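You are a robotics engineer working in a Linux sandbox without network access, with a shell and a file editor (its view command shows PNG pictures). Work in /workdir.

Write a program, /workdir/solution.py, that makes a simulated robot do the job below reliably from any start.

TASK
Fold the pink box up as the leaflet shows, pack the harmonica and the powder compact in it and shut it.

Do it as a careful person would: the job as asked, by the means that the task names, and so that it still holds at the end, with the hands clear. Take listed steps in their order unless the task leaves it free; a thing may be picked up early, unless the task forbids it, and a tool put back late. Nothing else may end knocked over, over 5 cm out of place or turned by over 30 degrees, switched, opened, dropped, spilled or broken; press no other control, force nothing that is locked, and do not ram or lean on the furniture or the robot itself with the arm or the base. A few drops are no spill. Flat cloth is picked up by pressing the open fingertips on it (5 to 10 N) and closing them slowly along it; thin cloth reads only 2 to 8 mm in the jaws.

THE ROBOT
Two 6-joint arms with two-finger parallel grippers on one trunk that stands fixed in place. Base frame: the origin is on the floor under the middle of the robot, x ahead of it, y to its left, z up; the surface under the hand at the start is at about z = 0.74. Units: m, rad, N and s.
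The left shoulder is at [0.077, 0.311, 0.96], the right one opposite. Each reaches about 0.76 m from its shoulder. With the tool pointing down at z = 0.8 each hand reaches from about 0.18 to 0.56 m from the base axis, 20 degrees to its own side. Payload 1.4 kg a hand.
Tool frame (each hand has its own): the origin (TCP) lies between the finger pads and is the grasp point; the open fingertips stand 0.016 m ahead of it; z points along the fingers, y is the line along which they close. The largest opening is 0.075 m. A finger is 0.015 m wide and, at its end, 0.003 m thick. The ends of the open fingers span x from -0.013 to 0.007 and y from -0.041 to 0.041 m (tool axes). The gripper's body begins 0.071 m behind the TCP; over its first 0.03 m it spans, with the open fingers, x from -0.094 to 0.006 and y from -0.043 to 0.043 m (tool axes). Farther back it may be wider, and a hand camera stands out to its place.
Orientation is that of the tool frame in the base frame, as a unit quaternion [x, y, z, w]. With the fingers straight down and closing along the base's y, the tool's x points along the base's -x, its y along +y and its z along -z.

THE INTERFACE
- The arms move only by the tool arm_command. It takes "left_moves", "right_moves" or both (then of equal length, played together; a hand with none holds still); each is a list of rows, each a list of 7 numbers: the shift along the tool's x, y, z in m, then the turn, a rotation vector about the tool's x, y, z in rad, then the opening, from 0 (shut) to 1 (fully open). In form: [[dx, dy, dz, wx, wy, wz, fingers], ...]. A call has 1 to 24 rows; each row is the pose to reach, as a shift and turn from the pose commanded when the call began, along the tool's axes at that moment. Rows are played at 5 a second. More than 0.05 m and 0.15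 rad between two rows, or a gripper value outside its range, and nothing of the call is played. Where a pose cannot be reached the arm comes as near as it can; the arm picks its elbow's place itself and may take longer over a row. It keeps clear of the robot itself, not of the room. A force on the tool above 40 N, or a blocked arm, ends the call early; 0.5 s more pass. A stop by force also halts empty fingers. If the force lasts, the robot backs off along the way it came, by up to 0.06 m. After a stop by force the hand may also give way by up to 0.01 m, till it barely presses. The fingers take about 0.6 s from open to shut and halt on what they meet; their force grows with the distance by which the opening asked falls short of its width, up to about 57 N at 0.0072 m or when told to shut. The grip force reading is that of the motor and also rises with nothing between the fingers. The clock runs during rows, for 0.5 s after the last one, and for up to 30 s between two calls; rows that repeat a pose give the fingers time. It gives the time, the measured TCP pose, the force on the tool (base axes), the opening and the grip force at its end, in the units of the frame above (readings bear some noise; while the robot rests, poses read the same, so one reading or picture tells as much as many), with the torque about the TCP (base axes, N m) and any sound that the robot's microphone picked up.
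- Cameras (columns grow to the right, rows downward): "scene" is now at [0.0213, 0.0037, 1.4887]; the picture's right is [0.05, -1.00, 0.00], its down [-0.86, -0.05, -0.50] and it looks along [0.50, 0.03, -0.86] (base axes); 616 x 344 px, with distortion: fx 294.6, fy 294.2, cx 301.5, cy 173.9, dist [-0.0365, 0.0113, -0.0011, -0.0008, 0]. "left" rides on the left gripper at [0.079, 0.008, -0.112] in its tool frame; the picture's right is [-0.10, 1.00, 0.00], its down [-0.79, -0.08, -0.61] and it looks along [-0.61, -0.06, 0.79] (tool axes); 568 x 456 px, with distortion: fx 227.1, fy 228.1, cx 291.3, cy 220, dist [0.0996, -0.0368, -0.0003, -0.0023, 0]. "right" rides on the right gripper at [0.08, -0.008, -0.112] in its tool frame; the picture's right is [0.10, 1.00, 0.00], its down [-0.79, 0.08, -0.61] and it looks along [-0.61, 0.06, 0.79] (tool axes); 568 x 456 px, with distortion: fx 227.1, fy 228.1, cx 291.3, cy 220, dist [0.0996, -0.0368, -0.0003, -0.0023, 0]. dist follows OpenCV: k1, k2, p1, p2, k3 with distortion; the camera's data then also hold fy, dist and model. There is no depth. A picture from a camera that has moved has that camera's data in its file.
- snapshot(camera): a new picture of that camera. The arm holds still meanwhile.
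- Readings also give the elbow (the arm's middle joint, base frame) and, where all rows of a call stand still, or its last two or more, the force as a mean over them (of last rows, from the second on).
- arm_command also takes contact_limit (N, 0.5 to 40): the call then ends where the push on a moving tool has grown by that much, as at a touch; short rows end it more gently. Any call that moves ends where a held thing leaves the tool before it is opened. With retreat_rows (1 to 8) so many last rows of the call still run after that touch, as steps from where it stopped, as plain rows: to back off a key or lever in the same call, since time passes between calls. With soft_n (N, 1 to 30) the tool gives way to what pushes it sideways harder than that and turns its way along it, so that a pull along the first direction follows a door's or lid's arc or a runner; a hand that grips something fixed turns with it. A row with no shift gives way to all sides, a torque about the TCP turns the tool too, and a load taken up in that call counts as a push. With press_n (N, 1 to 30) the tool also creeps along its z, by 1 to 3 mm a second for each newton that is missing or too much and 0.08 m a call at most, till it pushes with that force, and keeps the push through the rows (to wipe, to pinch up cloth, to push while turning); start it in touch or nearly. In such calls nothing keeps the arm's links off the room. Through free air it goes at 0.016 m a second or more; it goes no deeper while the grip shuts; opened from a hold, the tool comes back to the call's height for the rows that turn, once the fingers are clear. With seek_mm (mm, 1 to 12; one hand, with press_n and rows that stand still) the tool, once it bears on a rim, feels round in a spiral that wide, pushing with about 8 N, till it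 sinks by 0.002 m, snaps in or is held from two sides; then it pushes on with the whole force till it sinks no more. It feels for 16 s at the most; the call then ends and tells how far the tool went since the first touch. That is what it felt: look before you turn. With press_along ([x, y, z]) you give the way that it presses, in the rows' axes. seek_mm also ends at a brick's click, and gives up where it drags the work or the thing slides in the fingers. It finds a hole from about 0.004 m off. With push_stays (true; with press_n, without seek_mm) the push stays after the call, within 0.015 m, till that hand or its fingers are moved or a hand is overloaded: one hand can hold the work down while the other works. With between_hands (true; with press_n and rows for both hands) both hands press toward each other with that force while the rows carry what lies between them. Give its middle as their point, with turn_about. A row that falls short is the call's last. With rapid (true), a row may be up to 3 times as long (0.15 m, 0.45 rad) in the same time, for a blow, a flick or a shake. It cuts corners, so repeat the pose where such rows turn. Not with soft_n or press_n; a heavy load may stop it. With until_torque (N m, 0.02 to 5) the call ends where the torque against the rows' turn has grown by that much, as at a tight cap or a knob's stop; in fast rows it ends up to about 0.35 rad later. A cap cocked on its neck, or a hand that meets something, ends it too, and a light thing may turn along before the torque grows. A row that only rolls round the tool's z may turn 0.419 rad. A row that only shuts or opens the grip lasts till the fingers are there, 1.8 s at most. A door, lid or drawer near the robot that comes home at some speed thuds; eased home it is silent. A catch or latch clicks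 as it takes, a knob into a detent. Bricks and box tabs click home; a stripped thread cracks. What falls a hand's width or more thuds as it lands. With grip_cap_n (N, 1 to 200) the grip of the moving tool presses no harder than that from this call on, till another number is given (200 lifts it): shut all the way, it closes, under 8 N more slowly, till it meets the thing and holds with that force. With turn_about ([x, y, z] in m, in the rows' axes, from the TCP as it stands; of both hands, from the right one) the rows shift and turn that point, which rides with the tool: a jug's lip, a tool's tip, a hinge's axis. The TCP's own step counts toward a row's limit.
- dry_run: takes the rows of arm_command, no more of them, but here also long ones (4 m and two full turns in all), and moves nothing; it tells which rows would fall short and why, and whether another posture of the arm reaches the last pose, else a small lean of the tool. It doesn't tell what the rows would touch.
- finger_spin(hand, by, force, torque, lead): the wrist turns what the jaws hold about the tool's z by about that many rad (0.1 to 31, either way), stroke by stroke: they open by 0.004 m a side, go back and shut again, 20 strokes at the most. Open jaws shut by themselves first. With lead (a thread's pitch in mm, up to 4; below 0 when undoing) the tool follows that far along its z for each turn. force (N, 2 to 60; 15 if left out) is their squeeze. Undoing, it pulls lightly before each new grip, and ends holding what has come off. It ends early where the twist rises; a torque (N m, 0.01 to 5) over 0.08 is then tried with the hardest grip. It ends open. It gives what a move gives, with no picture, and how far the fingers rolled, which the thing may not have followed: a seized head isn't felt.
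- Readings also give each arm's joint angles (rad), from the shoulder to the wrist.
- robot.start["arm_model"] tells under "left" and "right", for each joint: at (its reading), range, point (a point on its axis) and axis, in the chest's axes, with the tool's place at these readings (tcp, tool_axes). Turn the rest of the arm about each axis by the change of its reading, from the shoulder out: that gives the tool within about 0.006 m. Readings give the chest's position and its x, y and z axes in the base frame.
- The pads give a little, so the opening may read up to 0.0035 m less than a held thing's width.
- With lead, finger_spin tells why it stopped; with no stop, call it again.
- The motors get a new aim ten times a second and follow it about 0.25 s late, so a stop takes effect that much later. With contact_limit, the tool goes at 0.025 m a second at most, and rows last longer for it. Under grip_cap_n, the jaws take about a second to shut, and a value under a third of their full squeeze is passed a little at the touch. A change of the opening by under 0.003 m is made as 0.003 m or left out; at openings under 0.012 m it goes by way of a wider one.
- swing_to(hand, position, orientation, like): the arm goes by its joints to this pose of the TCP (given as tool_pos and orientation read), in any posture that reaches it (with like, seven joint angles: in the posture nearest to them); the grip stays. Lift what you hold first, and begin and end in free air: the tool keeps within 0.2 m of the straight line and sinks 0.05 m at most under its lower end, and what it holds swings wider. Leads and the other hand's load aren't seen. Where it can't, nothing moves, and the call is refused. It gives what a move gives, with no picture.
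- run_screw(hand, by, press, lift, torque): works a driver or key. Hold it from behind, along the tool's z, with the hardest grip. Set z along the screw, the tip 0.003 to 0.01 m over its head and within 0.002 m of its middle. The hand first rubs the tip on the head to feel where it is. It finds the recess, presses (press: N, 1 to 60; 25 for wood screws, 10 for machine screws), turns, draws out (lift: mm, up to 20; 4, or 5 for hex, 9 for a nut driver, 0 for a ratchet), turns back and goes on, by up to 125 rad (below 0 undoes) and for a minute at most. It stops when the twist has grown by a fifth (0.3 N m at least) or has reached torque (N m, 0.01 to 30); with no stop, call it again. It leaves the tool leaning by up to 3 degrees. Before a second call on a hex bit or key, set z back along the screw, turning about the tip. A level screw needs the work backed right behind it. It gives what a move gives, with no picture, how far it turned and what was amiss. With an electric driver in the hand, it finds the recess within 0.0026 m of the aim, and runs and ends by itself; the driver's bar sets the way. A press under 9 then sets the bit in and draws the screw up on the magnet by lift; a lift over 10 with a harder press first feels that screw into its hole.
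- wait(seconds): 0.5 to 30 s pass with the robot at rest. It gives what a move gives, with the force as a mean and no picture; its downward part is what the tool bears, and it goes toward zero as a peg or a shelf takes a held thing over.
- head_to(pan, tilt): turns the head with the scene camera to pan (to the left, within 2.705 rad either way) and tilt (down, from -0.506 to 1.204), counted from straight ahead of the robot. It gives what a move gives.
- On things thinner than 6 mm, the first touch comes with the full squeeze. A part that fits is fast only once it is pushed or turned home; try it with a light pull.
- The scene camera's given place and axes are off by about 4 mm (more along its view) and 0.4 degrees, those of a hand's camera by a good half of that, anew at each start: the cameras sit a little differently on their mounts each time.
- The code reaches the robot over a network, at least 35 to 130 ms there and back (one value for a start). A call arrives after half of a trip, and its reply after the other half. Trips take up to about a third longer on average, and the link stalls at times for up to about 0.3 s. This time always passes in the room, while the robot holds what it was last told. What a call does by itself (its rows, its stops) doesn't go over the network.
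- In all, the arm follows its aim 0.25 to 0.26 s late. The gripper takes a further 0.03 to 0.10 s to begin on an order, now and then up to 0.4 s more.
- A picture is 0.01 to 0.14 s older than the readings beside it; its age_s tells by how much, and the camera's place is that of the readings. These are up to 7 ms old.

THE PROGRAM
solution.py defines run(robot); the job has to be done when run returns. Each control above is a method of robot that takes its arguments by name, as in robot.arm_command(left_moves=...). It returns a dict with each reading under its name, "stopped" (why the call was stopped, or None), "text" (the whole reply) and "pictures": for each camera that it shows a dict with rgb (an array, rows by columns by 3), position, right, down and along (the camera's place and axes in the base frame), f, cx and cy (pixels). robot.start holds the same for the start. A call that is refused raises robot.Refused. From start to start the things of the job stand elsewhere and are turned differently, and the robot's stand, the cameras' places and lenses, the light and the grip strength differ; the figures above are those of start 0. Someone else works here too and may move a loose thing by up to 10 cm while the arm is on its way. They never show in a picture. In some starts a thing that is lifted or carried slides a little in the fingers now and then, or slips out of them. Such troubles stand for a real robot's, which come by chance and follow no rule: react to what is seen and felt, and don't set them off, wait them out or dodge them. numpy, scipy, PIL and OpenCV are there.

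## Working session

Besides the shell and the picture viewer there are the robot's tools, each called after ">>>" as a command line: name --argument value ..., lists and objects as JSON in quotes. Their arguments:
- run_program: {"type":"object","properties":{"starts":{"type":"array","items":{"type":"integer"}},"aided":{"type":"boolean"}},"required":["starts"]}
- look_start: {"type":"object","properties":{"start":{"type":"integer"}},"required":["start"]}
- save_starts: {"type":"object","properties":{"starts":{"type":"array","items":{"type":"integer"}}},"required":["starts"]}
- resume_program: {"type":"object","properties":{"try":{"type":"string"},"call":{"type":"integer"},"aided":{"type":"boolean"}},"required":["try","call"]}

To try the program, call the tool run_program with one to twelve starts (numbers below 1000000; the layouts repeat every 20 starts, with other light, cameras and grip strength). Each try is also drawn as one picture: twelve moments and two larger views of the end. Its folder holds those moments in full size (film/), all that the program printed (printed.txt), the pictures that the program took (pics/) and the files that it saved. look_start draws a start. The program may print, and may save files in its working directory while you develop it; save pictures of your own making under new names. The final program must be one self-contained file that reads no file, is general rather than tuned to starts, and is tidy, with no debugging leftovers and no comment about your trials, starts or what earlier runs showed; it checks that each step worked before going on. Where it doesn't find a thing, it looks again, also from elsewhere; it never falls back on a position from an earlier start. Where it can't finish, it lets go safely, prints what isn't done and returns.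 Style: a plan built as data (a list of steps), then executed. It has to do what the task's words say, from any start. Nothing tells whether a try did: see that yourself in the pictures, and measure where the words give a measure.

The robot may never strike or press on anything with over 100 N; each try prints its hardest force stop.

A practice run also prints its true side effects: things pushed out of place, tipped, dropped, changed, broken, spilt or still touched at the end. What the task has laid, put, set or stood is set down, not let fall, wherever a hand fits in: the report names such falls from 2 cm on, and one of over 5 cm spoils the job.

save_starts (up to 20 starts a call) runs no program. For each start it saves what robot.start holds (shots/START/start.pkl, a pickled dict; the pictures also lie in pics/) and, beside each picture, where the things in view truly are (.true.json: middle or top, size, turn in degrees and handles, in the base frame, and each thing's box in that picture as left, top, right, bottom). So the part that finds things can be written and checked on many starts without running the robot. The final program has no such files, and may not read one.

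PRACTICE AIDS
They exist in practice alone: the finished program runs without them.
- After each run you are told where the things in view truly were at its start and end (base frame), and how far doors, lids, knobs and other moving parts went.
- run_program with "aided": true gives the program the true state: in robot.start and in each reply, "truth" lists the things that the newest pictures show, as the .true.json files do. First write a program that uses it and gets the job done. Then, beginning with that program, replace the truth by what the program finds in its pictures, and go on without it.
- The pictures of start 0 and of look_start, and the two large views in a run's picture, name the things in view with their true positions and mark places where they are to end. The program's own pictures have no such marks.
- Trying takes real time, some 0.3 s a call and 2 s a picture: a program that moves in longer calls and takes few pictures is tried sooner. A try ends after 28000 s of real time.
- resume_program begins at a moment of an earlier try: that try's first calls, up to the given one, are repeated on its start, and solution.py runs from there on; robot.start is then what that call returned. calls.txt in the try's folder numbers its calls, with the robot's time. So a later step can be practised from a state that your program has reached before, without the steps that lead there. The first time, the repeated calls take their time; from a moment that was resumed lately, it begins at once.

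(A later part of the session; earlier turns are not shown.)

```bash
cd /workdir; cat dev/wrap.py; cat dev/lg.sh; cat src/b_box.py; ls runs | tail -20
```

```text
# ================================================================ DEV WRAPPER
import pickle, glob, time, traceback
exec(open('/workdir/dev/col.py').read().replace('K.fk(q)','K(q)'))
np.set_printoptions(precision=1, suppress=True, linewidth=200, legacy='1.25')
MOCK=globals().get('MOCK',False)
TRUE={'side+':'right side','side-':'left side','front ear+':'right front ear','front ear-':'left front ear','back ear+':'right back ear','back ear-':'left back ear','front':'front wall','rim':'wall top','inner':'inner wall','back':'back wall','lid':'lid','flap':'lid flap','wing+':'right lid wing','wing-':'left lid wing'}
BRIEF={n:n.replace('front ear','fe').replace('back ear','be').replace('side','s').replace('wing','w') for n in TRUE}
LOG=open('log.txt','w',buffering=1) if not MOCK else None
def log(*a):
    if LOG: LOG.write(' '.join(map(str,a))+'\n')
class Spy:
    def __init__(s,robot,n=0): s.robot=robot; s.start=robot.start; s.Refused=robot.Refused; s.n=n; s.truth=robot.start.get('truth',[]); s.log=[]
    def __getattr__(s,name):
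        def f(**k):
            if s.n>MAXCALLS: raise RuntimeError('too many calls')
            try: o=getattr(s.robot,name)(**k); s.n+=1
            except s.Refused as e: log('  REFUSED',name,str(e)[:200]); raise
            if name=='swing_to': log(f'  #{s.n} swing_to',k['hand'],np.round((np.array(o[k['hand']+'_tool_pos'])-k['position'])*1000),)
            if name=='snapshot': s.truth=o.get('truth',[])
            for l in o.get('text','').split('\n'):
                if any(w in l for w in ('sound','heard','out of reach','meet','click','thud')): log(f'  #{s.n} !',l[:260])
            if o.get('stopped'): log(f'  #{s.n} STOP',o['stopped'][:150])
            s.last=o; return o
        return f
def true_state(truth):
    a={}; box=None
    for t in truth:
        if t['name']=='pink box': box=t
        for n,tn in TRUE.items():
            if t['name']=='pink box '+tn: a[n]=t['now']
    return box,a
def tell(job,tag='',est=True):
    box,a=true_state(job.robot.truth); b=job.belief; e=b.angles(); s=f'#{job.robot.n} {tag}'
    if box: s+=f" box({box['centre'][0]*1000:.0f},{box['centre'][1]*1000:.0f},{box['yaw']:.0f}"+(f",tilt{box['tilt']}" if box['tilt'] else '')+')'
    if box and est: s+=' err'+str((b.mean[:3]-[*box['centre'][:2],np.radians(box['yaw'])])*[1000,1000,57.3])
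    if not box and est: s+=' bel'+str(b.mean[:3]*[1000,1000,57.3])+''.join(f' {BRIEF[n]}={e[n]:.0f}' for n in e if abs(e[n]-job.__dict__.setdefault('tolde',{}).get(n,0))>2); job.tolde=e
    old=job.__dict__.setdefault('told',{})
    for n in a:
        if abs(a[n]-old.get(n,0))>1.5 or est and abs(a[n]-e[n])>4: s+=f' {BRIEF[n]}={a[n]:.0f}'+(f'/{e[n]:.0f}' if est else ''); old[n]=a[n]
    for t in job.robot.truth:
        if t['name'] in('harmonica','powder compact'):
            c=np.array(t['centre'])*1000
            if np.linalg.norm(c-old.get(t['name'],0))>2: s+=f" {t['name'][:4]}{np.round(c)}y{t['yaw']:.0f}"+(f"t{t['tilt']}" if t.get('tilt') else ''); old[t['name']]=c
    log(s)
def peek(job,tag='',cam='scene'):
    if not MOCK: job.robot.snapshot(camera=cam); tell(job,tag,False)
def where(job,h,tag='',point=(0,0,16)):
    H=job.hands; p=H.pose(h,point); g=H.pose(h,point,H.goal[h])
    if not MOCK: log(f'#{job.robot.n} {tag} {h[0]} at',np.round(p.at).astype(int),'off',np.round(p.at-g.at).astype(int),'o',np.round(np.degrees(to_rotvec(p.axes@g.axes.T))).astype(int),'F',np.round(job.belief.box()[0].T@H.reading[h+'_force']).astype(int),f"gap {H.gap(h):.1f} g{H.reading[h+'_grip_force']:.0f}")
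_see=Belief.see; _fit=View.fit
def fit(self,*a):
    global QUALITY; r=_fit(self,*a); QUALITY=(len(r[2]),r[3]); return r
View.fit=fit
def see(self,camera,view,q,widest,*a):
    prior=(self.mean.copy(),self.cov.copy()); ag=_see(self,camera,view,q,widest,*a)
    JOB.robot.log.append(dict(n=JOB.robot.n,camera=camera,q=q,prior=prior,mean=self.mean.copy(),agree=ag,widest=widest,pic={k:v for k,v in JOB.robot.last['pictures'][camera].items() if k!='rgb'},truth=JOB.robot.truth))
    tell(JOB,f'{camera[0]}{QUALITY}'+('' if ag else ' REJECTED'))
    return ag
Belief.see=see
def logged(owner,name,fmt=lambda r:r):
    f=getattr(owner,name) if owner else globals()[name]
    def g(*a,**k): r=f(*a,**k); log('   ',name,fmt(r)); return r
    setattr(owner,name,g) if owner else globals().__setitem__(name,g)
_mm=lambda r:None if r is None else r*(1000,1000,57.3)
logged(None,'best_grasp',lambda g:(round(np.degrees(np.arctan2(g.heading[1],g.heading[0]))),g.pitch,g.roll)); logged(Thing,'seek',_mm); logged(None,'free_spot',_mm); logged(None,'middle_of_table',lambda r:round(r*1000)); logged(Belief,'likeliest_fold'); logged(Belief,'evidence',lambda r:round(float(r),2))
def hand_points(g):
    P=[(x,s*(g/2+t),z) for s in(-1,1) for z in(8,0,-15,-30,-42) for x in(6,np.interp(-z,[-16,15,30,42],[-6,-35,-55,-94])) for t in(0,3+(16-z)*.364*(x>0))]
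    return np.array(P+[(x,y,z) for x in(6,-94) for y in(-43,43) for z in(-55,-100)]+[(x,y,z) for x in(62,100) for y in(-21,21) for z in(-100,-130)],float)
WORST={}; WHY={}; OFFSET=np.zeros(3)
CLUTTER=np.array([[458,676,335,625,78],[458,676,-555,-265,52],[500,640,-520,-300,80],[220,450,407,600,44],[300,370,480,540,60],[220,436,-550,-320,32],[270,400,-490,-385,60],[680,800,-440,470,40],[705,800,-440,470,100],[740,800,-440,470,170],[780,900,-440,470,300]])
def gap_clutter(b,P):
    C=(np.vstack([b[0],P])-(0,0,TABLE))*1000-OFFSET; r=np.r_[b[1]*1000,np.zeros(len(P))]
    d=np.maximum(CLUTTER[:,None,[0,2,4]]*(1,1,-9)-C,C-CLUTTER[:,None,[1,3,4]])
    D=np.linalg.norm(np.maximum(d,0),axis=2)+np.minimum(d.max(2),0)-r; k,i=np.unravel_index(D.argmin(),D.shape); global CULPRIT; CULPRIT=(k,i-len(b[1]),np.round(C[i]+OFFSET)); return D.min()
def check(H,hand,path):
    def bl(h,q,g,f=NO_FLAW): return balls(lambda q:H.arms[h].pose(q,f)[::-1],q,g/75)
    def led(h,q,load): lead=load/STIFFNESS; return q+lead*.1/max(.1,np.linalg.norm(H.arms[h].pose(q+lead)[1]-H.arms[h].pose(q)[1]))
    oh=OTHER[hand]; o=bl(oh,H.goal[oh],H.opening[oh]); oc=bl(oh,led(oh,H.goal[oh],H.load[oh]),H.opening[oh])
    for q,load,g in path:
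        b=bl(hand,q,g); c=led(hand,q,load); bc=bl(hand,c,g); bt=bl(hand,q,g,H.belief.flaw(hand)); R,p=H.arms[hand].pose(q,H.belief.flaw(hand)); arm=H.arms[hand]
        for k,f in(('clutter',lambda:gap_clutter(bt,p+hand_points(g)@R.T/1000)),('arms',lambda:gap_arms(bc,o)*1000),('Arms',lambda:gap_arms(bc,oc)*1000),('stand',lambda:gap_stand(bc)*1000),('table',lambda:min((hand_points(g)@R.T)[:,2].min()+(p[2]-TABLE)*1000+8,(bt[0][-7:,2]-bt[1][-7:]-TABLE).min()*1000)),('limit',lambda:min((c-arm.low).min(),(arm.high-c).min())*573)):
            v=f()
            if v<WORST.get(k,999)-.5: P=H.pose(hand,q=q); WHY[k]=f"{hand[0]} at{np.round(P.at)} z{np.round(P.axes[:,2]*100)} g{g:.0f} "+(f"box{CULPRIT[0]} {hand_points(g)[CULPRIT[1]] if CULPRIT[1]>=0 else CULPRIT[1]} {CULPRIT[2]}" if k=='clutter' else f'ball {BALL}' if k=='stand' else f'{PAIR[:2]} '+' '.join(str(np.round(H.belief.box()[0].T@(c-H.belief.box()[1])*1000)) for c in PAIR[2:]) if k in('arms','Arms') else '')
            WORST[k]=min(WORST.get(k,999),round(v))
if MOCK:
    _play=Hands.play
    def play(self,paths,**k): [check(self,h,p) for h,p in paths.items()]; return _play(self,paths,**k)
    Hands.play=play
    _solve=Hands.solve
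    def solve(self,hand,pose,seed=None):
        r=_solve(self,hand,pose,seed); k='miss' if pose.at[2]<95 else 'high'; WORST[k]=min(WORST.get(k,999),-round(r[2])); return r
    Hands.solve=solve
    Hands.gap=lambda s,h:s.reading[h+"_finger_gap"]*1000+9
    Job.snap=lambda s,c:setattr(s,'sight',(c,None,None)); Job.viewpoint=lambda s:None
    Belief.see=lambda *a:True; Belief.see_fingertips=lambda *a:None; Belief.evidence=lambda *a:1.0; Belief.likeliest_fold=lambda *a:0
    holds=lambda *a:True; print=lambda *a:None; _n=[0]
    def is_packed(*a): _n[0]+=1; return _n[0]%2==0
    def clutter_map(job):
        P=MAP_POINTS*1000-OFFSET; return np.any([(P[...,0]>c[0])&(P[...,0]<c[1])&(P[...,1]>c[2])&(P[...,1]<c[3]) for c in CLUTTER],0).astype(np.uint8)
    PLACES={}
    def seek(s,*a): return PLACES[s.name]
    Thing.seek=seek
    def make_room(job,place,drift): job.work_place=(place+(0.038+OFFSET[1]/1000)*np.array(drift))*(1,1,np.pi/180)
    Hands.clicks=property(lambda s:2,lambda s,v:None)
    def search(self,view): t=true_state(JOB.robot.truth)[0]; self.mean[:3]=[*t['centre'][:2],np.radians(t['yaw'])]; return True
    Belief.search_box=search
def save_state(job,i):
    H=job.hands
    pickle.dump(dict(i=i,start=job.first,mean=job.belief.mean,cov=job.belief.cov,H={k:getattr(H,k) for k in('aim','goal','load','way','trim','opening','reading','clicks')},hold=next((k for k,v in globals().items() if v is job.hold and v is not None),None),
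        job={k:v for k,v in job.__dict__.items() if k not in('robot','belief','hands','sight','first','hold','taken','unsettled')}),open(f'state_{job.robot.n}.pkl','wb'))
FRESH=None; PEEK=(); STEP=0; LAST=99; MAXCALLS=640
def dev_run(robot,resume=None,first=None):
    global JOB,STEP
    spy=Spy(robot); i0=0
    if resume:
        S=pickle.load(open(glob.glob(f'/workdir/runs/{resume[0]}*/state_{resume[1]}.pkl')[0],'rb')); spy.start=S['start']; spy.n=resume[1]; i0=S['i'] if first is None else first
    JOB=job=Job(spy); job.first=spy.start
    if resume:
        job.belief.mean,job.belief.cov=S['mean'],S['cov']; job.hands.__dict__.update(S['H']); job.__dict__.update(S['job']); job.hold=globals()[S['hold']] if S.get('hold') else None
    if FRESH:
        job.hands.reading=robot.start; job.hold=None
        for h in HANDS: job.hands.give_up_goal(h); job.hands.aim_afresh(h); job.hands.opening[h]=job.hands.gap(h)
        if callable(FRESH): FRESH(job)
    try:
        for STEP in range(i0,min(len(PLAN),LAST+1)):
            log(f'== {STEP} {PLAN[STEP].goal} @{spy.n} t={job.hands.reading["clock"]}'); save_state(job,STEP)
            if not achieve(job,PLAN[STEP]): print('GAVE UP',STEP); break
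        else: log(f'== end @{spy.n} t={job.hands.reading["clock"]}'); save_state(job,STEP+1); print('reached the end',spy.n)
        withdraw(job); peek(job,'final')
    except Exception as e: print('CRASH in',STEP,traceback.format_exc()[-700:])
    pickle.dump(spy.log,open('looks.pkl','wb'))
if not MOCK:
    import builtins,sys
    def print(*a): log('PRINT',*a); builtins.print(f'#{JOB.robot.n}',*a)
    _move=Hands.move
    def move(self,hand,*poses,**k):
        f=sys._getframe(1); name=f.f_code.co_name
        for part in [[p] for p in poses] if name in SPLIT else [poses]:
            try: _move(self,hand,*part,**k)
            finally: where(JOB,hand,f'{name}:{f.f_lineno-f.f_code.co_firstlineno}',part[-1].point)
            if name in SPLIT or STEP in PEEK and part[-1].at[2]<150 and name not in('let_go','touch_down'): peek(JOB,'   ',hand if name in HANDCAM else 'scene')
    Hands.move=move
    _both=Hands.move_both
    def both(self,poses,mm):
        try: _both(self,poses,mm)
        finally: [where(JOB,h,'both'+str(np.round(p.push).astype(int))) for h,p in poses.items()]
    Hands.move_both=both
SPLIT=HANDCAM=()
#!/bin/bash
# lg.sh RUN [from-regex [to-regex]]
r=$(ls -d /workdir/runs/${1#-}* | tail -1)
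grep -v "touch_down\|let_go\|#[0-9]*     box([-0-9,]*)$" $r/log.txt | cut -c1-170 | sed -n "/${2:-.}/,/${3:-NEVER}/p"

# ---------------------------------------------------------------- the box
# Box axes, in mm: u across the box, v from the front wall to the lid, w up.

CARD = 3.0


def mirrored(half):
    return half + [(-u, v) for u, v in reversed(half)]


def rect(u0, u1, v0, v1):
    return [(u0, v0), (u1, v0), (u1, v1), (u0, v1)]


def build_panels():
    """name -> (parent, a point on the crease, direction away from it, convex pieces)."""
    panels = {
        "base": (None, (0, 0), (0, 0), [rect(-81.5, 81.5, -76.5, 76.8)]),
        "front": ("base", (0, -76.5), (0, -1), [rect(-82.7, 82.7, -135.5, -76.5)]),
        "rim": ("front", (0, -135.5), (0, -1), [rect(-79, 79, -142.5, -135.5)]),
        "inner": ("rim", (0, -142.5), (0, -1), [mirrored([(76, -200), (79, -142.5)]),
                                                rect(28, 61, -203, -199), rect(-61, -28, -203, -199)]),
        "back": ("base", (0, 76.8), (0, 1), [rect(-81, 81, 76.8, 136.5)]),
        "lid": ("back", (0, 136.5), (0, 1), [rect(-77, 77, 136.5, 279)]),
        "flap": ("lid", (0, 279), (0, 1), [mirrored([(72.5, 279), (60.5, 330)])]),
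    }
    for s, tag in ((1, "+"), (-1, "-")):
        def flip(points):
            return [[(s * u, v) for u, v in points]]
        panels["side" + tag] = ("base", (s * 81.5, 0), (s, 0), flip(rect(81.5, 140.4, -72.8, 75)))
        panels["front ear" + tag] = ("side" + tag, (s * 110, -72.8), (0, -1), flip(
            [(84.3, -72.8), (138.5, -72.8), (138.5, -112), (128, -132.8), (84.3, -132.8)]))
        panels["back ear" + tag] = ("side" + tag, (s * 110, 75), (0, 1), flip(
            [(84.3, 75), (138.5, 75), (138.5, 113.5), (128, 134.3), (84.3, 134.3)]))
        panels["wing" + tag] = ("lid", (s * 77, 210), (s, 0), flip(
            [(77, 143.5), (87, 145.3), (96, 151), (104, 159.5), (112, 170), (128, 200.5), (128, 253), (77, 272.5)]))
    return panels


PANELS = build_panels()
CREASES = [name for name in PANELS if name != "base"]
# Dark gaps in the flat card, each with the creases that must lie flat for it to show.
GAPS = [gap for s, tag in ((1, "+"), (-1, "-")) for gap in (
    (rect(s * 26, s * 62.5, -71.7, -66.8), ()),
    (rect(s * 82.5, s * 84.5, -132.8, -73), ("side" + tag, "front")),
    (rect(s * 81, s * 84.3, 75, 134.3), ("side" + tag, "back")))]


def panel_poses(angles):
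    """name -> (R, t) that take a point of the flat blank to the folded box, in box axes."""
    poses = {"base": (np.eye(3), np.zeros(3))}
    for name in CREASES:
        parent, (u, v), (du, dv), _ = PANELS[name]
        hinge = np.array([u, v, CARD / 2])
        fold = turn((dv, -du, 0), np.radians(angles[name]))
        R, t = poses[parent]
        poses[name] = (R @ fold, t + R @ (hinge - fold @ hinge))
    return poses


def edge_samples(step=5.0):
    """Points along all panel edges with their tangents, panel numbers and gap numbers."""
    rows = []
    outlines = [(k, -1, piece, (0, CARD)) for k, name in enumerate(PANELS) for piece in PANELS[name][3]]
    outlines += [(0, g, gap, (CARD,)) for g, (gap, _) in enumerate(GAPS)]
    for panel, gap, points, levels in outlines:
        points = np.array(points, float)
        for a, b in zip(points, np.roll(points, -1, 0)):
            n = int(np.linalg.norm(b - a) / step + 0.2)
            rows += [(*(a + (b - a) * (i + 0.5) / n), w, *unit(b - a), 0, panel, gap)
                     for i in range(n) for w in levels]
    rows = np.array(rows)
    return rows[:, :3], rows[:, 3:6], rows[:, 6].astype(int), rows[:, 7].astype(int)


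EDGE_POINT, EDGE_TANGENT, EDGE_PANEL, EDGE_GAP = edge_samples()

122_start610
122_start612
122_start613
122_start615
122_start616
123_start125
124_start125
125_start125
126_start700
126_start702
126_start703
126_start705
126_start706
126_start707
126_start709
126_start711
126_start715
126_start716
126_start717
126_start718
```

```bash
cd /workdir; for s in 711 715 706 709 717 700; do echo "######## $s"; sed -n '/== 17/,/== 19/p' runs/126_start$s/log.txt | grep -v "let_go" | cut -c1-160 | head -48; done
```

```text
######## 711
== 17 fold the back wall up @258 t=453.1
#260 hold_front:4 r at [ 29 -31  88] off [-1  2  0] o [0 0 0] F [-2 -1  0] gap 50.4 g0
#261 r(98, 113) box(360,9,21) err[-6.   1.6  0.4] rim=92/88 inner=87/92 harm[567. 132. 749.]y-92
#262 hold_front:6 r at [ 29 -32  28] off [-1  1  0] o [0 0 0] F [0 0 2] gap 50.4 g0
#263 hold_front:7 r at [ 28 -32  25] off [-2  1 -3] o [0 0 0] F [-4 -1  1] gap 8.6 g58
#264 slide_held:3 r at [ -12 -145   25] off [0 3 0] o [0 0 0] F [ 4  1 -1] gap 8.6 g58
#265 s(295, 365) box(376,-93,-5) err[-3.6  0.2  0.5] rim=92/88
#266 hold_front:12 r at [ 27 -37  24] off [ 0  1 -1] o [0 0 0] F [ 3  5 16] gap 8.6 g58
#268 lift_edge:3 l at [-40 265  48] off [ 0 -2  0] o [0 0 0] F [1 0 3] gap 75.0 g0
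#269 l(158, 192) box(377,-93,-5) err[-5.3 -0.1 -0.2] rim=92/88
#270 touch_down:2 l at [-41 259  15] off [-1 -1  0] o [0 0 0] F [0 0 1] gap 75.0 g0
#271 touch_down:4 l at [-42 261   0] off [-2  2 -3] o [1 0 0] F [ 3 -2 21] gap 74.8 g0
#272 pry_up:10 l at [-42 262   0] off [-2  2 -3] o [1 0 0] F [-1  0 19] gap 67.4 g14
#273 pry_up:15 l at [-42 261  -1] off [-2 -1 -4] o [0 1 0] F [ 0  1 22] gap 60.5 g8
#274 pry_up:17 l at [-42 271   4] off [-2  8  1] o [2 1 0] F [ 2  0 13] gap 74.3 g0
#275 pry_up:18 l at [-39 260  14] off [ 1  0 -1] o [0 0 0] F [ 4 -2 -2] gap 75.0 g0
#276 touch_down:2 l at [-40 260  15] off [0 1 0] o [0 0 0] F [ 3 -2  0] gap 75.0 g0
#277 touch_down:4 l at [-43 262   0] off [-3  3 -3] o [ 1  1 -1] F [ 2 -2 19] gap 74.5 g0
#278 pry_up:10 l at [-43 261   0] off [-3  2 -3] o [1 1 0] F [-1  1 20] gap 64.0 g14
#279 pry_up:15 l at [-42 266  -3] off [-2  3 -6] o [1 1 0] F [ 0  1 21] gap 51.2 g7
#280 pry_up:17 l at [-43 278   4] off [-3 15  1] o [ 4  1 -1] F [ 2  1 12] gap 74.3 g0
#281 pry_up:18 l at [-39 259  16] off [1 0 1] o [0 0 0] F [ 2 -2 -1] gap 75.0 g0
#282 pry_up:21 l at [-40 267  47] off [ 0  0 -1] o [0 0 0] F [ 1 -2 -1] gap 75.0 g0
#284 fold_back:18 l at [-46 340  53] off [ 0  0 -2] o [0 1 0] F [1 0 1] gap 48.1 g0
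#285 l(131, 118) box(377,-94,-5) err[-3.   0.3 -0.7] inner=88/92 rim=93/88 flap=20/20
#286 touch_down:2 l at [-50 339  14] off [-4 -1 -3] o [0 1 0] F [-2  0  3] gap 48.1 g0
#287 touch_down:4 l at [-48 340   7] off [-2  0  2] o [0 0 0] F [-3  1  2] gap 48.1 g0
  #288 STOP stopped in row 4 (left hand): the force on the tool passed its limit at 40 N (the readings are from after the stop); the commanded pose is now the m
  #289 swing_to left [0. 0. 0.]
#289 fold_back:21 l at [-44 314  18] off [0 0 0] o [0 0 0] F [0 1 0] gap 39.9 g0
PRINT Trouble while trying to fold the back wall up: the left arm's move ended early: stopped in row 4 (left hand): the force on the tool passed its limit at 40
  #296 swing_to left [0. 0. 0.]
  #297 swing_to right [0. 0. 0.]
#298 s(314, 388) box(378,-96,-6) err[-5.7 -0.5  0. ]
    likeliest_fold 14
#300 hold_front:4 r at [ 30 -32  87] off [ 0  1 -1] o [0 0 0] F [4 0 1] gap 49.6 g0
#301 r(102, 117) box(378,-96,-6) err[-6.2  1.5  0.1]
#302 hold_front:6 r at [ 29 -33  27] off [-1  0 -1] o [0 0 0] F [0 0 2] gap 49.6 g0
#303 hold_front:7 r at [ 28 -33  26] off [-2  0 -2] o [0 0 0] F [0 0 1] gap 8.6 g58
#304 hold_front:12 r at [ 29 -35  23] off [-1 -2 -5] o [-1  0  0] F [ 1  1 20] gap 8.6 g58
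#306 lift_edge:3 l at [-41 266  48] off [-1 -1  0] o [0 0 0] F [-1  1  2] gap 75.0 g0
#307 l(121, 166) box(378,-95,-6) err[-4.3 -0.8 -0. ]
#308 touch_down:2 l at [-41 258  15] off [-1 -2  0] o [0 0 0] F [0 1 2] gap 75.0 g0
#309 touch_down:4 l at [-41 262   0] off [-1  2 -3] o [1 0 0] F [ 4 -2 20] gap 74.8 g0
#310 pry_up:10 l at [-41 262   0] off [-1  2 -3] o [1 0 0] F [-3 -2 19] gap 63.8 g10
#311 pry_up:15 l at [-41 261  -3] off [-1 -2 -6] o [0 0 0] F [-2  0 23] gap 52.3 g7
#312 pry_up:17 l at [-41 274   4] off [-1 11  1] o [3 0 0] F [-2  2 13] gap 74.3 g0
#313 pry_up:18 l at [-39 260  15] off [1 0 0] o [0 0 0] F [ 3 -2 -1] gap 75.0 g0
######## 715
== 17 fold the back wall up @318 t=545.8
#320 hold_front:4 r at [ 33 -33  87] off [ 3  0 -1] o [0 0 0] F [0 0 2] gap 49.5 g0
#321 r(84, 118) box(357,-7,26) err[-5.1 -0.4 -0.9] rim=81/88 inner=98/92
#322 hold_front:6 r at [ 30 -32  28] off [0 1 0] o [0 0 0] F [-1 -1  2] gap 49.5 g0
#323 hold_front:7 r at [ 29 -33  26] off [-1  0 -2] o [0 0 0] F [-3 -1  2] gap 8.6 g58
#324 slide_held:3 r at [ -19 -145   26] off [-1  2  0] o [0 0 0] F [0 0 1] gap 8.6 g58
#325 s(291, 362) box(376,-110,-5) err[-3.  -0.2  0.3] inner=99/92 rim=82/88
#326 hold_front:12 r at [ 26 -37  24] off [-2 -1 -2] o [0 0 0] F [ 0  2 15] gap 8.6 g58
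#328 lift_edge:3 l at [-40 265  49] off [ 0 -2  1] o [0 0 0] F [-1  1  1] gap 75.0 g0
#329 l(137, 179) box(377,-111,-5) err[-4.2 -0.  -0.1] inner=99/92 rim=82/88
#330 touch_down:2 l at [-42 259  13] off [-2 -1 -2] o [0 0 0] F [-2  1  2] gap 75.0 g0
#331 touch_down:4 l at [-42 262   2] off [-2  3 -1] o [2 0 0] F [ 0 -1 20] gap 74.8 g0
#332 pry_up:10 l at [-42 262   2] off [-2  3 -1] o [1 1 0] F [ 2  0 20] gap 65.1 g13
#333 pry_up:15 l at [-42 263   1] off [-2  1 -2] o [0 1 1] F [-1  3 25] gap 57.4 g6
#334 pry_up:17 l at [-42 273   6] off [-2 11  3] o [3 1 0] F [-3  2 13] gap 73.9 g0
#335 pry_up:18 l at [-37 259  16] off [3 0 1] o [0 0 0] F [ 5 -4 -2] gap 74.6 g0
#336 touch_down:2 l at [-39 259  16] off [1 0 1] o [0 0 0] F [ 3 -1 -2] gap 74.6 g0
#337 touch_down:4 l at [-40 261   2] off [ 0  2 -1] o [1 0 0] F [ 0 -3 20] gap 74.1 g0
#338 pry_up:10 l at [-41 262   2] off [-1  2 -1] o [1 0 0] F [-1  1 21] gap 62.7 g14
#339 pry_up:15 l at [-41 264   0] off [-1  2 -3] o [0 0 0] F [-3  3 23] gap 53.0 g6
#340 pry_up:17 l at [-40 277   6] off [ 0 14  3] o [4 0 0] F [-2  3 13] gap 74.4 g0
#341 pry_up:18 l at [-38 259  16] off [ 2 -1  1] o [0 0 0] F [ 3 -3 -1] gap 75.0 g0
#342 pry_up:21 l at [-40 267  47] off [ 0  0 -1] o [0 0 0] F [ 4  0 -3] gap 75.0 g0
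#344 fold_back:18 l at [-47 339  54] off [-1 -1 -1] o [0 0 0] F [-1  0  4] gap 48.0 g0
#345 l(104, 127) box(377,-111,-5) err[-4.6 -2.  -0.8] inner=99/92 rim=82/88 flap=19/19
#346 touch_down:2 l at [-47 340  17] off [-1  0  0] o [0 0 0] F [0 1 2] gap 48.0 g0
#347 touch_down:4 l at [-47 339   8] off [-1 -1  3] o [0 0 0] F [-2  0  2] gap 48.0 g0
  #348 STOP stopped in row 4 (left hand): the force on the tool passed its limit at 40 N (the readings are from after the stop); the commanded pose is now the m
  #349 swing_to left [0. 0. 0.]
#349 fold_back:21 l at [-44 316  19] off [0 0 0] o [0 0 0] F [-1  0  1] gap 39.8 g0
PRINT Trouble while trying to fold the back wall up: the left arm's move ended early: stopped in row 4 (left hand): the force on the tool passed its limit at 40
  #356 swing_to left [ 0. -0.  0.]
  #357 swing_to right [ 0.  0. -0.]
#358 s(319, 368) box(377,-112,-5) err[-4.2 -0.7 -0.8] rim=81/88 inner=98/92
    likeliest_fold 20
#360 hold_front:4 r at [ 29 -34  87] off [-1 -1 -1] o [0 0 0] F [-1 -1  2] gap 49.5 g0
#361 r(88, 129) box(377,-112,-5) err[-5.5 -0.3 -0.9] rim=81/88 inner=98/92
#362 hold_front:6 r at [ 29 -33  28] off [-1  0  0] o [0 0 0] F [1 0 1] gap 49.5 g0
#363 hold_front:7 r at [ 29 -34  28] off [-1 -1  0] o [0 0 0] F [-1 -1  2] gap 8.6 g59
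#364 hold_front:12 r at [ 29 -34  25] off [-1 -1 -3] o [-1  0  0] F [ 0  1 19] gap 8.6 g58
#366 lift_edge:3 l at [-40 265  48] off [ 0 -2  0] o [0 0 0] F [0 0 2] gap 75.0 g0
#367 l(131, 171) box(377,-111,-6) err[-3.8 -1.6 -0.2] inner=99/92 rim=82/88
#368 touch_down:2 l at [-40 260  15] off [0 0 0] o [0 0 0] F [0 0 2] gap 75.0 g0
#369 touch_down:4 l at [-41 261   2] off [-1  1 -1] o [1 0 0] F [ 2 -1 20] gap 74.8 g0
#370 pry_up:10 l at [-41 260   2] off [-1  1 -1] o [1 0 0] F [-4  1 22] gap 61.8 g8
#371 pry_up:15 l at [-40 265  -1] off [ 0  2 -4] o [1 0 0] F [-1  2 23] gap 48.0 g5
#372 pry_up:17 l at [-40 277   6] off [ 0 14  3] o [4 0 0] F [-1  3 13] gap 74.4 g0
#373 pry_up:18 l at [-40 260  15] off [0 0 0] o [0 0 0] F [ 2 -2 -1] gap 75.0 g0
######## 706
== 17 fold the back wall up @348 t=614.0
#350 hold_front:4 r at [ 30 -31  88] off [0 2 0] o [0 0 0] F [0 1 2] gap 50.4 g0
#351 r(97, 111) box(355,-5,23) err[-3.3  2.3 -0.4] rim=80/88 inner=99/92 harm[556. 145. 749.]y89
#352 hold_front:6 r at [ 29 -33  28] off [-1  0  0] o [0 0 0] F [-1  0  1] gap 50.4 g0
#353 hold_front:7 r at [ 28 -33  27] off [-2  0 -1] o [0 0 0] F [1 0 2] gap 8.5 g53
#354 slide_held:3 r at [ -10 -137   27] off [-1  1  0] o [0 0 0] F [4 1 0] gap 8.5 g53
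#355 s(300, 359) box(374,-97,-5) err[-1.4 -0.3 -0.3] inner=100/92 rim=80/88
#356 hold_front:12 r at [ 26 -36  24] off [-2 -1 -3] o [-1  0  0] F [ 0  1 15] gap 8.5 g53
#358 lift_edge:3 l at [-40 266  49] off [ 0 -1  1] o [0 0 0] F [-3  0  2] gap 75.0 g0
#359 l(168, 171) box(374,-98,-5) err[-2.8  1.6 -0.6] inner=100/92 rim=80/88
#360 touch_down:2 l at [-40 259  15] off [0 0 0] o [0 0 0] F [2 1 2] gap 75.0 g0
#361 touch_down:4 l at [-40 263   2] off [ 0  3 -1] o [2 0 0] F [ 1 -3 22] gap 74.8 g0
#362 pry_up:10 l at [-40 262   2] off [ 0  2 -1] o [1 0 0] F [-2  1 22] gap 66.8 g16
#363 pry_up:15 l at [-41 264   1] off [-1  2 -2] o [1 0 0] F [-2  2 25] gap 58.7 g8
#364 pry_up:17 l at [-41 272   6] off [-1 10  3] o [ 3  0 -1] F [-3  2 13] gap 74.3 g0
#365 pry_up:18 l at [-39 259  16] off [ 1 -1  1] o [0 0 0] F [ 5 -2 -2] gap 75.0 g0
#366 touch_down:2 l at [-40 259  15] off [ 0 -1  0] o [0 0 0] F [ 4 -1  0] gap 75.0 g0
#367 touch_down:4 l at [-42 262   2] off [-2  2 -1] o [1 0 0] F [ 2 -4 22] gap 74.6 g0
#368 pry_up:10 l at [-41 262   2] off [-1  3 -1] o [1 0 0] F [ 0  0 21] gap 65.2 g13
#369 pry_up:15 l at [-42 264   0] off [-2  1 -3] o [1 0 0] F [-2  2 23] gap 53.5 g6
#370 pry_up:17 l at [-42 275   6] off [-2 13  3] o [ 4  0 -1] F [-3  2 12] gap 74.3 g0
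#371 pry_up:18 l at [-39 260  16] off [1 0 1] o [0 0 0] F [ 5 -2 -2] gap 75.0 g0
#372 pry_up:21 l at [-40 267  48] off [0 0 0] o [0 0 0] F [ 4 -1 -1] gap 75.0 g0
#374 fold_back:18 l at [-48 339  54] off [-2 -1 -1] o [0 1 0] F [-1  0  3] gap 48.0 g0
#375 l(106, 118) box(374,-98,-5) err[-2.3 -0.9 -1.8] inner=100/92 rim=80/88 flap=21/19
#376 touch_down:2 l at [-48 340  16] off [-2  0 -1] o [0 0 0] F [-3  2 -1] gap 48.0 g0
#377 touch_down:4 l at [-48 339   8] off [-2 -1  3] o [0 0 0] F [-3  2  5] gap 47.9 g0
  #378 STOP stopped in row 5 (left hand): the force on the tool passed its limit at 40 N (the readings are from after the stop); the commanded pose is now the m
  #379 swing_to left [0. 0. 0.]
#379 fold_back:21 l at [-43 315  20] off [0 0 0] o [0 0 0] F [ 0 -1  1] gap 39.8 g0
PRINT Trouble while trying to fold the back wall up: the left arm's move ended early: stopped in row 5 (left hand): the force on the tool passed its limit at 40
  #386 swing_to left [0. 0. 0.]
  #387 swing_to right [ 0.  1. -0.]
#388 s(299, 368) box(375,-99,-6) err[-1.8  0.2 -0.1] rim=80/88 inner=99/92
    likeliest_fold 14
#390 hold_front:4 r at [ 30 -33  88] off [0 0 0] o [0 0 0] F [ 1 -1  2] gap 49.6 g0
#391 r(106, 115) box(375,-99,-6) err[-1.6  1.7 -0.1] rim=80/88 inner=99/92
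#392 hold_front:6 r at [ 29 -33  28] off [-1  0  0] o [0 0 0] F [-3 -2  2] gap 49.6 g0
#393 hold_front:7 r at [ 27 -34  26] off [-3 -1 -2] o [0 0 0] F [-1 -1  1] gap 8.5 g53
#394 hold_front:12 r at [ 27 -36  22] off [-3 -3 -6] o [-1  0  0] F [ 0  1 16] gap 8.5 g53
#396 lift_edge:3 l at [-41 267  47] off [-1  0 -1] o [0 0 0] F [ 1 -1  1] gap 75.0 g0
#397 l(135, 158) box(375,-99,-6) err[-2.8  0.8 -0.5] inner=100/92 rim=81/88
#398 touch_down:2 l at [-41 261  14] off [-1  1 -1] o [0 0 0] F [3 0 1] gap 75.0 g0
#399 touch_down:4 l at [-40 262   2] off [ 0  3 -1] o [2 0 0] F [ 0  0 21] gap 74.8 g0
#400 pry_up:10 l at [-40 262   2] off [ 0  2 -1] o [1 0 0] F [ 2 -2 21] gap 63.6 g9
#401 pry_up:15 l at [-40 259   0] off [ 0 -3 -3] o [0 0 0] F [-5  1 23] gap 53.8 g6
#402 pry_up:17 l at [-40 271   6] off [0 8 3] o [ 3  0 -1] F [-3  2 13] gap 74.3 g0
#403 pry_up:18 l at [-39 259  16] off [ 1 -1  1] o [0 0 0] F [ 4 -2 -1] gap 75.0 g0
######## 709
== 17 fold the back wall up @258 t=447.4
#260 hold_front:4 r at [ 30 -32  90] off [0 1 2] o [0 0 0] F [4 1 0] gap 50.5 g0
#261 r(74, 128) box(362,22,16) err[ 6.5 -3.  -1.2] rim=92/88 inner=87/92 harm[527. 238. 749.]y-45
#262 hold_front:6 r at [ 28 -33  29] off [-2  0  1] o [0 0 0] F [0 0 1] gap 50.5 g0
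#263 hold_front:7 r at [ 29 -33  29] off [-1  0  1] o [0 0 0] F [-2  0  1] gap 8.6 g60
#264 slide_held:3 r at [  -3 -119   29] off [-1  3  1] o [0 0 0] F [ 7  2 -2] gap 8.6 g61
#265 s(250, 290) box(365,-56,-4,tilt1) err[ 6.2 -4.5 -0.4] inner=88/92 rim=93/88
#266 hold_front:12 r at [ 28 -37  26] off [-2  0 -2] o [0 0 0] F [ 0  3 16] gap 8.6 g60
#268 lift_edge:3 l at [-38 266  47] off [ 2 -1 -1] o [0 0 0] F [0 0 1] gap 74.9 g0
#269 l(127, 186) box(365,-56,-5,tilt1) err[ 6.  -3.3  0.1] inner=88/92 rim=93/88
#270 touch_down:2 l at [-40 259  14] off [ 0 -1 -1] o [0 0 0] F [-2  1  3] gap 74.9 g0
#271 touch_down:4 l at [-40 261   3] off [0 2 0] o [1 0 1] F [-1 -2 24] gap 74.6 g0
#272 pry_up:10 l at [-39 263   3] off [1 3 0] o [1 0 1] F [-1 -1 20] gap 65.0 g11
#273 pry_up:15 l at [-40 265   0] off [ 0  3 -3] o [1 0 1] F [-3  3 25] gap 53.1 g7
#274 pry_up:17 l at [-40 277   6] off [ 0 15  3] o [3 0 0] F [-1  3 14] gap 74.2 g0
#275 pry_up:18 l at [-38 261  15] off [2 2 0] o [0 0 0] F [ 5 -2 -1] gap 74.9 g0
#276 touch_down:2 l at [-40 259  14] off [ 0 -1 -1] o [0 0 0] F [3 0 0] gap 74.9 g0
#277 touch_down:4 l at [-41 262   3] off [-1  3  0] o [1 0 0] F [-1 -3 22] gap 74.6 g0
#278 pry_up:10 l at [-40 263   3] off [0 3 0] o [1 0 1] F [-4  1 20] gap 61.1 g12
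#279 pry_up:15 l at [-40 266   0] off [ 0  3 -3] o [1 0 1] F [-1  2 20] gap 48.5 g5
#280 pry_up:17 l at [-40 278   6] off [ 0 15  3] o [4 1 0] F [ 0  2 11] gap 74.2 g0
#281 pry_up:18 l at [-37 261  17] off [3 1 2] o [0 0 0] F [ 5 -2 -2] gap 74.9 g0
#282 pry_up:21 l at [-39 268  49] off [1 1 1] o [0 0 0] F [ 5  0 -2] gap 74.9 g0
#284 fold_back:18 l at [-48 339  53] off [-2 -1 -2] o [0 0 0] F [0 1 2] gap 47.9 g0
#285 l(120, 125) box(365,-57,-5) err[ 5.7 -4.3 -0.4] inner=88/92 rim=93/88 flap=20/19
#286 touch_down:2 l at [-50 340  15] off [-4  0 -2] o [0 1 0] F [-1  0  4] gap 47.9 g0
#287 touch_down:4 l at [-48 338   6] off [-2 -2  1] o [-1  0  0] F [ 0  0 -1] gap 47.9 g0
  #288 STOP stopped in row 3 (left hand): the force on the tool passed its limit at 40 N (the readings are from after the stop); the commanded pose is now the m
  #289 swing_to left [ 0. -0.  0.]
#289 fold_back:21 l at [-45 316  17] off [0 0 0] o [0 0 0] F [0 0 0] gap 44.9 g0
PRINT Trouble while trying to fold the back wall up: the left arm's move ended early: stopped in row 3 (left hand): the force on the tool passed its limit at 40
  #296 swing_to left [ 0.  0. -0.]
  #297 swing_to right [ 0.  0. -0.]
#298 s(300, 326) box(366,-60,-5) err[ 5.3 -4.5 -0.8] flap=22/19
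    likeliest_fold 14
#300 hold_front:4 r at [ 28 -32  89] off [-2  1  1] o [0 0 0] F [0 0 2] gap 49.5 g0
#301 r(65, 132) box(366,-60,-5) err[ 4.6 -4.6 -1.4] inner=88/92
#302 hold_front:6 r at [ 26 -32  27] off [-4  1 -1] o [0 0 0] F [0 0 2] gap 49.5 g0
#303 hold_front:7 r at [ 25 -32  27] off [-5  1 -1] o [0 1 0] F [-1 -1  1] gap 8.6 g60
#304 hold_front:12 r at [ 26 -35  24] off [-4 -2 -4] o [-1  0  0] F [-2  0 18] gap 8.6 g60
#306 lift_edge:3 l at [-40 265  48] off [ 0 -2  0] o [0 0 0] F [-1  0  1] gap 74.6 g0
#307 l(118, 159) box(367,-59,-6) err[ 5.8 -5.1 -0.6]
#308 touch_down:2 l at [-42 259  15] off [-2  0  0] o [0 0 0] F [0 1 1] gap 74.6 g0
#309 touch_down:4 l at [-40 262   3] off [0 2 0] o [1 0 0] F [-2  0 23] gap 74.2 g0
#310 pry_up:10 l at [-41 261   3] off [-1  2  0] o [1 0 0] F [-4  1 21] gap 62.0 g13
#311 pry_up:15 l at [-40 261   0] off [ 0 -2 -3] o [0 0 1] F [-2  2 23] gap 50.5 g6
#312 pry_up:17 l at [-40 274   6] off [ 0 11  3] o [3 0 0] F [-3  3 14] gap 73.9 g0
#313 pry_up:18 l at [-37 259  16] off [3 0 1] o [0 0 0] F [ 4 -1  0] gap 74.6 g0
######## 717
== 17 fold the back wall up @271 t=451.3
#273 hold_front:4 r at [ 31 -33  88] off [1 0 0] o [0 0 0] F [2 1 2] gap 50.4 g0
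#274 r(97, 125) box(358,7,24) err[ 3.  -3.2 -1.2] rim=91/88 inner=88/92 harm[558. 149. 749.]y-90
#275 hold_front:6 r at [ 30 -35  28] off [ 0 -2  0] o [-1  0  0] F [ 0 -1  1] gap 50.4 g0
#276 hold_front:7 r at [ 30 -34  27] off [ 0 -1 -1] o [0 0 0] F [ 1 -1  2] gap 8.7 g59
#277 slide_held:3 r at [ -20 -145   27] off [0 1 0] o [0 0 0] F [ 3 -1 -1] gap 8.7 g59
#278 s(277, 350) box(370,-99,-4) err[ 2.4 -3.  -0.4]
#279 hold_front:12 r at [ 29 -36  25] off [ 0 -1 -2] o [-1  0  0] F [ 5  3 16] gap 8.7 g59
#281 lift_edge:3 l at [-39 264  48] off [ 1 -3  0] o [-1  0 -1] F [0 1 2] gap 75.0 g0
#282 l(182, 188) box(370,-99,-4) err[ 2.  -3.5 -0.8]
#283 touch_down:2 l at [-38 257  14] off [ 2 -2 -1] o [-1  0  0] F [-1  1  2] gap 75.0 g0
#284 touch_down:4 l at [-39 260   3] off [1 1 0] o [ 1 -1  0] F [ 1 -2 22] gap 74.7 g0
#285 pry_up:10 l at [-39 261   3] off [1 1 0] o [1 0 0] F [-3  1 22] gap 67.8 g14
#286 pry_up:15 l at [-39 261   2] off [ 1 -2 -1] o [-1  0  0] F [-3  3 25] gap 62.1 g9
#287 pry_up:17 l at [-39 269   5] off [1 7 2] o [1 0 0] F [-1  1 13] gap 74.4 g0
#288 pry_up:18 l at [-37 258  17] off [ 3 -2  2] o [ 0 -1  0] F [3 0 1] gap 75.0 g0
#289 touch_down:2 l at [-39 258  15] off [ 1 -1  0] o [0 0 0] F [ 3 -1 -1] gap 75.0 g0
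#290 touch_down:4 l at [-40 260   3] off [0 1 0] o [1 0 0] F [ 1 -4 22] gap 74.7 g0
#291 pry_up:10 l at [-40 262   3] off [0 2 0] o [1 0 0] F [-4  2 23] gap 66.0 g14
#292 pry_up:15 l at [-39 261   1] off [ 1 -1 -2] o [0 0 0] F [ 1  0 25] gap 56.7 g8
#293 pry_up:17 l at [-40 271   5] off [0 8 2] o [2 0 0] F [ 0  1 13] gap 74.4 g0
#294 pry_up:18 l at [-38 259  16] off [ 2 -1  1] o [ 0 -1  0] F [ 3 -2 -2] gap 75.0 g0
#295 pry_up:21 l at [-38 266  49] off [ 2 -1  1] o [ 0 -1  0] F [ 5 -1 -2] gap 75.0 g0
#297 fold_back:18 l at [-46 337  52] off [ 0 -3 -3] o [-1  0  0] F [-1  0  3] gap 48.0 g0
#298 l(116, 122) box(370,-99,-4) err[ 2.7 -5.2 -0.8] flap=21/20
#299 touch_down:2 l at [-47 338  13] off [-1 -2 -4] o [-1  0  0] F [0 1 3] gap 48.0 g0
#300 touch_down:4 l at [-46 338   7] off [ 0 -2  2] o [-1  0  0] F [-6  2  4] gap 48.0 g0
  #301 STOP stopped in row 5 (left hand): the force on the tool passed its limit at 40 N (the readings are from after the stop); the commanded pose is now the m
  #302 swing_to left [-0. -0.  0.]
#302 fold_back:21 l at [-44 313  19] off [0 0 0] o [0 0 0] F [0 0 0] gap 39.6 g0
PRINT Trouble while trying to fold the back wall up: the left arm's move ended early: stopped in row 5 (left hand): the force on the tool passed its limit at 40
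  #309 swing_to left [ 0. -0.  0.]
  #310 swing_to right [ 0. -0. -0.]
#311 s(298, 370) box(370,-99,-4) err[ 2.5 -3.1 -0.8]
    likeliest_fold 20
#313 hold_front:4 r at [ 29 -34  87] off [-1 -1 -1] o [0 0 0] F [1 1 2] gap 49.5 g0
#314 r(112, 131) box(370,-99,-4) err[ 2.5 -2.3 -0.6]
#315 hold_front:6 r at [ 30 -34  27] off [ 0 -1 -1] o [0 0 0] F [0 0 1] gap 49.5 g0
#316 hold_front:7 r at [ 30 -34  27] off [ 0 -1 -1] o [0 0 0] F [ 0 -1  1] gap 8.7 g59
#317 hold_front:12 r at [ 30 -36  25] off [ 0 -3 -3] o [-1  0  0] F [-1  0 18] gap 8.7 g59
#319 lift_edge:3 l at [-41 266  47] off [-1 -1 -1] o [0 0 0] F [2 0 1] gap 75.0 g0
#320 l(133, 162) box(370,-98,-4) err[ 3.2 -4.9 -0.9] inner=90/92
#321 touch_down:2 l at [-42 260  14] off [-2  1 -1] o [0 0 0] F [0 2 2] gap 75.0 g0
#322 touch_down:4 l at [-40 262   3] off [0 2 0] o [1 0 0] F [-4  1 22] gap 74.7 g0
#323 pry_up:10 l at [-40 261   2] off [ 0  1 -1] o [1 0 0] F [-2  0 22] gap 64.5 g11
#324 pry_up:15 l at [-40 264  -1] off [ 0  1 -4] o [1 0 1] F [-3  2 23] gap 49.5 g7
#325 pry_up:17 l at [-41 274   6] off [-1 12  3] o [4 0 0] F [ 1  2 14] gap 74.4 g0
#326 pry_up:18 l at [-40 257  16] off [ 0 -3  1] o [0 0 0] F [-2 -1  0] gap 75.0 g0
######## 700
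== 17 fold the back wall up @245 t=404.4
#247 hold_front:4 r at [ 30 -30  90] off [0 3 2] o [1 0 0] F [1 0 2] gap 49.6 g0
#248 r(104, 118) box(361,23,19) err[ 2.8  0.3 -0.7] rim=90/88 inner=90/92
#249 hold_front:6 r at [ 29 -32  29] off [-1  1  1] o [0 0 0] F [-3 -2  2] gap 49.6 g0
#250 hold_front:7 r at [ 28 -32  28] off [-2  1  0] o [0 0 0] F [2 0 2] gap 8.7 g57
#251 slide_held:3 r at [  -5 -126   29] off [2 2 1] o [0 0 0] F [ 4  0 -1] gap 8.7 g57
#252 s(297, 351) box(369,-59,-4,tilt1) err[ 3.5 -3.2 -0.6]
#253 hold_front:12 r at [ 29 -36  26] off [ 1  0 -3] o [0 0 0] F [-1  1 15] gap 8.6 g57
#255 lift_edge:3 l at [-41 267  47] off [-1  0 -1] o [0 0 0] F [0 1 2] gap 75.0 g0
#256 l(157, 172) box(370,-60,-4,tilt1) err[ 0.5 -0.9 -1. ]
#257 touch_down:2 l at [-41 260  14] off [-1  1 -1] o [0 0 0] F [1 0 2] gap 75.0 g0
#258 touch_down:4 l at [-40 261   2] off [ 0  2 -1] o [2 0 0] F [ 2  0 22] gap 74.9 g0
#259 pry_up:10 l at [-40 262   2] off [ 0  3 -1] o [1 0 0] F [ 1  1 24] gap 67.4 g16
#260 pry_up:15 l at [-40 260   2] off [ 0 -2 -1] o [0 0 0] F [-3  2 24] gap 61.7 g9
#261 pry_up:17 l at [-39 268   5] off [1 5 2] o [2 0 0] F [-1  0 13] gap 74.5 g0
#262 pry_up:18 l at [-38 258  17] off [ 2 -2  2] o [ 0 -1  0] F [ 3 -1 -1] gap 75.0 g0
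#263 touch_down:2 l at [-39 257  15] off [ 1 -2  0] o [0 0 0] F [-1 -1  3] gap 75.0 g0
#264 touch_down:4 l at [-40 261   2] off [ 0  2 -1] o [2 0 0] F [-2 -3 21] gap 74.5 g0
#265 pry_up:10 l at [-41 262   2] off [-1  2 -1] o [1 0 0] F [ 3 -2 21] gap 66.3 g9
#266 pry_up:15 l at [-40 262   1] off [ 0  0 -2] o [0 0 0] F [-5  2 24] gap 56.2 g8
#267 pry_up:17 l at [-40 270   5] off [0 8 2] o [3 0 0] F [-2  2 13] gap 74.3 g0
#268 pry_up:18 l at [-39 260  16] off [1 0 1] o [0 0 0] F [ 5 -1 -2] gap 74.9 g0
#269 pry_up:21 l at [-40 266  48] off [ 0 -1  0] o [0 0 0] F [ 2 -1 -1] gap 74.9 g0
#271 fold_back:18 l at [-47 339  54] off [-1 -1 -1] o [0 0 0] F [1 1 3] gap 47.9 g0
#272 l(132, 121) box(370,-60,-5) err[ 4.2 -2.7 -0.6] flap=21/20
#273 touch_down:2 l at [-46 339  17] off [ 0 -1  0] o [0 0 0] F [-3 -1  3] gap 47.9 g0
#274 touch_down:4 l at [-47 340   6] off [-1  0  1] o [0 0 0] F [-2 -1  1] gap 47.9 g0
#275 fold_back:21 l at [-37 298  65] off [ 4 -2  4] o [-1 -1  0] F [ 0  0 -3] gap 2.9 g10
#277 fold_back:24 l at [-37  55 240] off [ 4 -3  0] o [-1 -1  0] F [-2  4 -2] gap 2.9 g11
#279 fold_back:26 l at [-75 289 178] off [0 0 1] o [0 0 0] F [ 1 -1 -2] gap 39.7 g0
    likeliest_fold 26
#282 s(240, 317) box(366,-66,-4) err[ 2.  -3.1 -0.2] inner=94/92 rim=86/88 back=32/32 flap=9/10
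== 18 lay the lid down to crease it @282 t=465.9
#284 lay_lid:4 l at [-20 200  19] off [0 0 1] o [0 0 0] F [1 1 2] gap 0.0 g44
#285 lay_lid:5 l at [-20 200   3] off [0 0 0] o [0 0 0] F [ 2  0 12] gap 0.0 g44
#286 lay_lid:6 l at [-41 267  84] off [-1  0  0] o [0 0 0] F [ 0  0 -1] gap 74.7 g0
#287 l(170, 186) box(366,-66,-4) err[ 2.5 -1.2 -0.3] back=2/2
    evidence 1.0
== 19 fold the near wing @287 t=474.8
```

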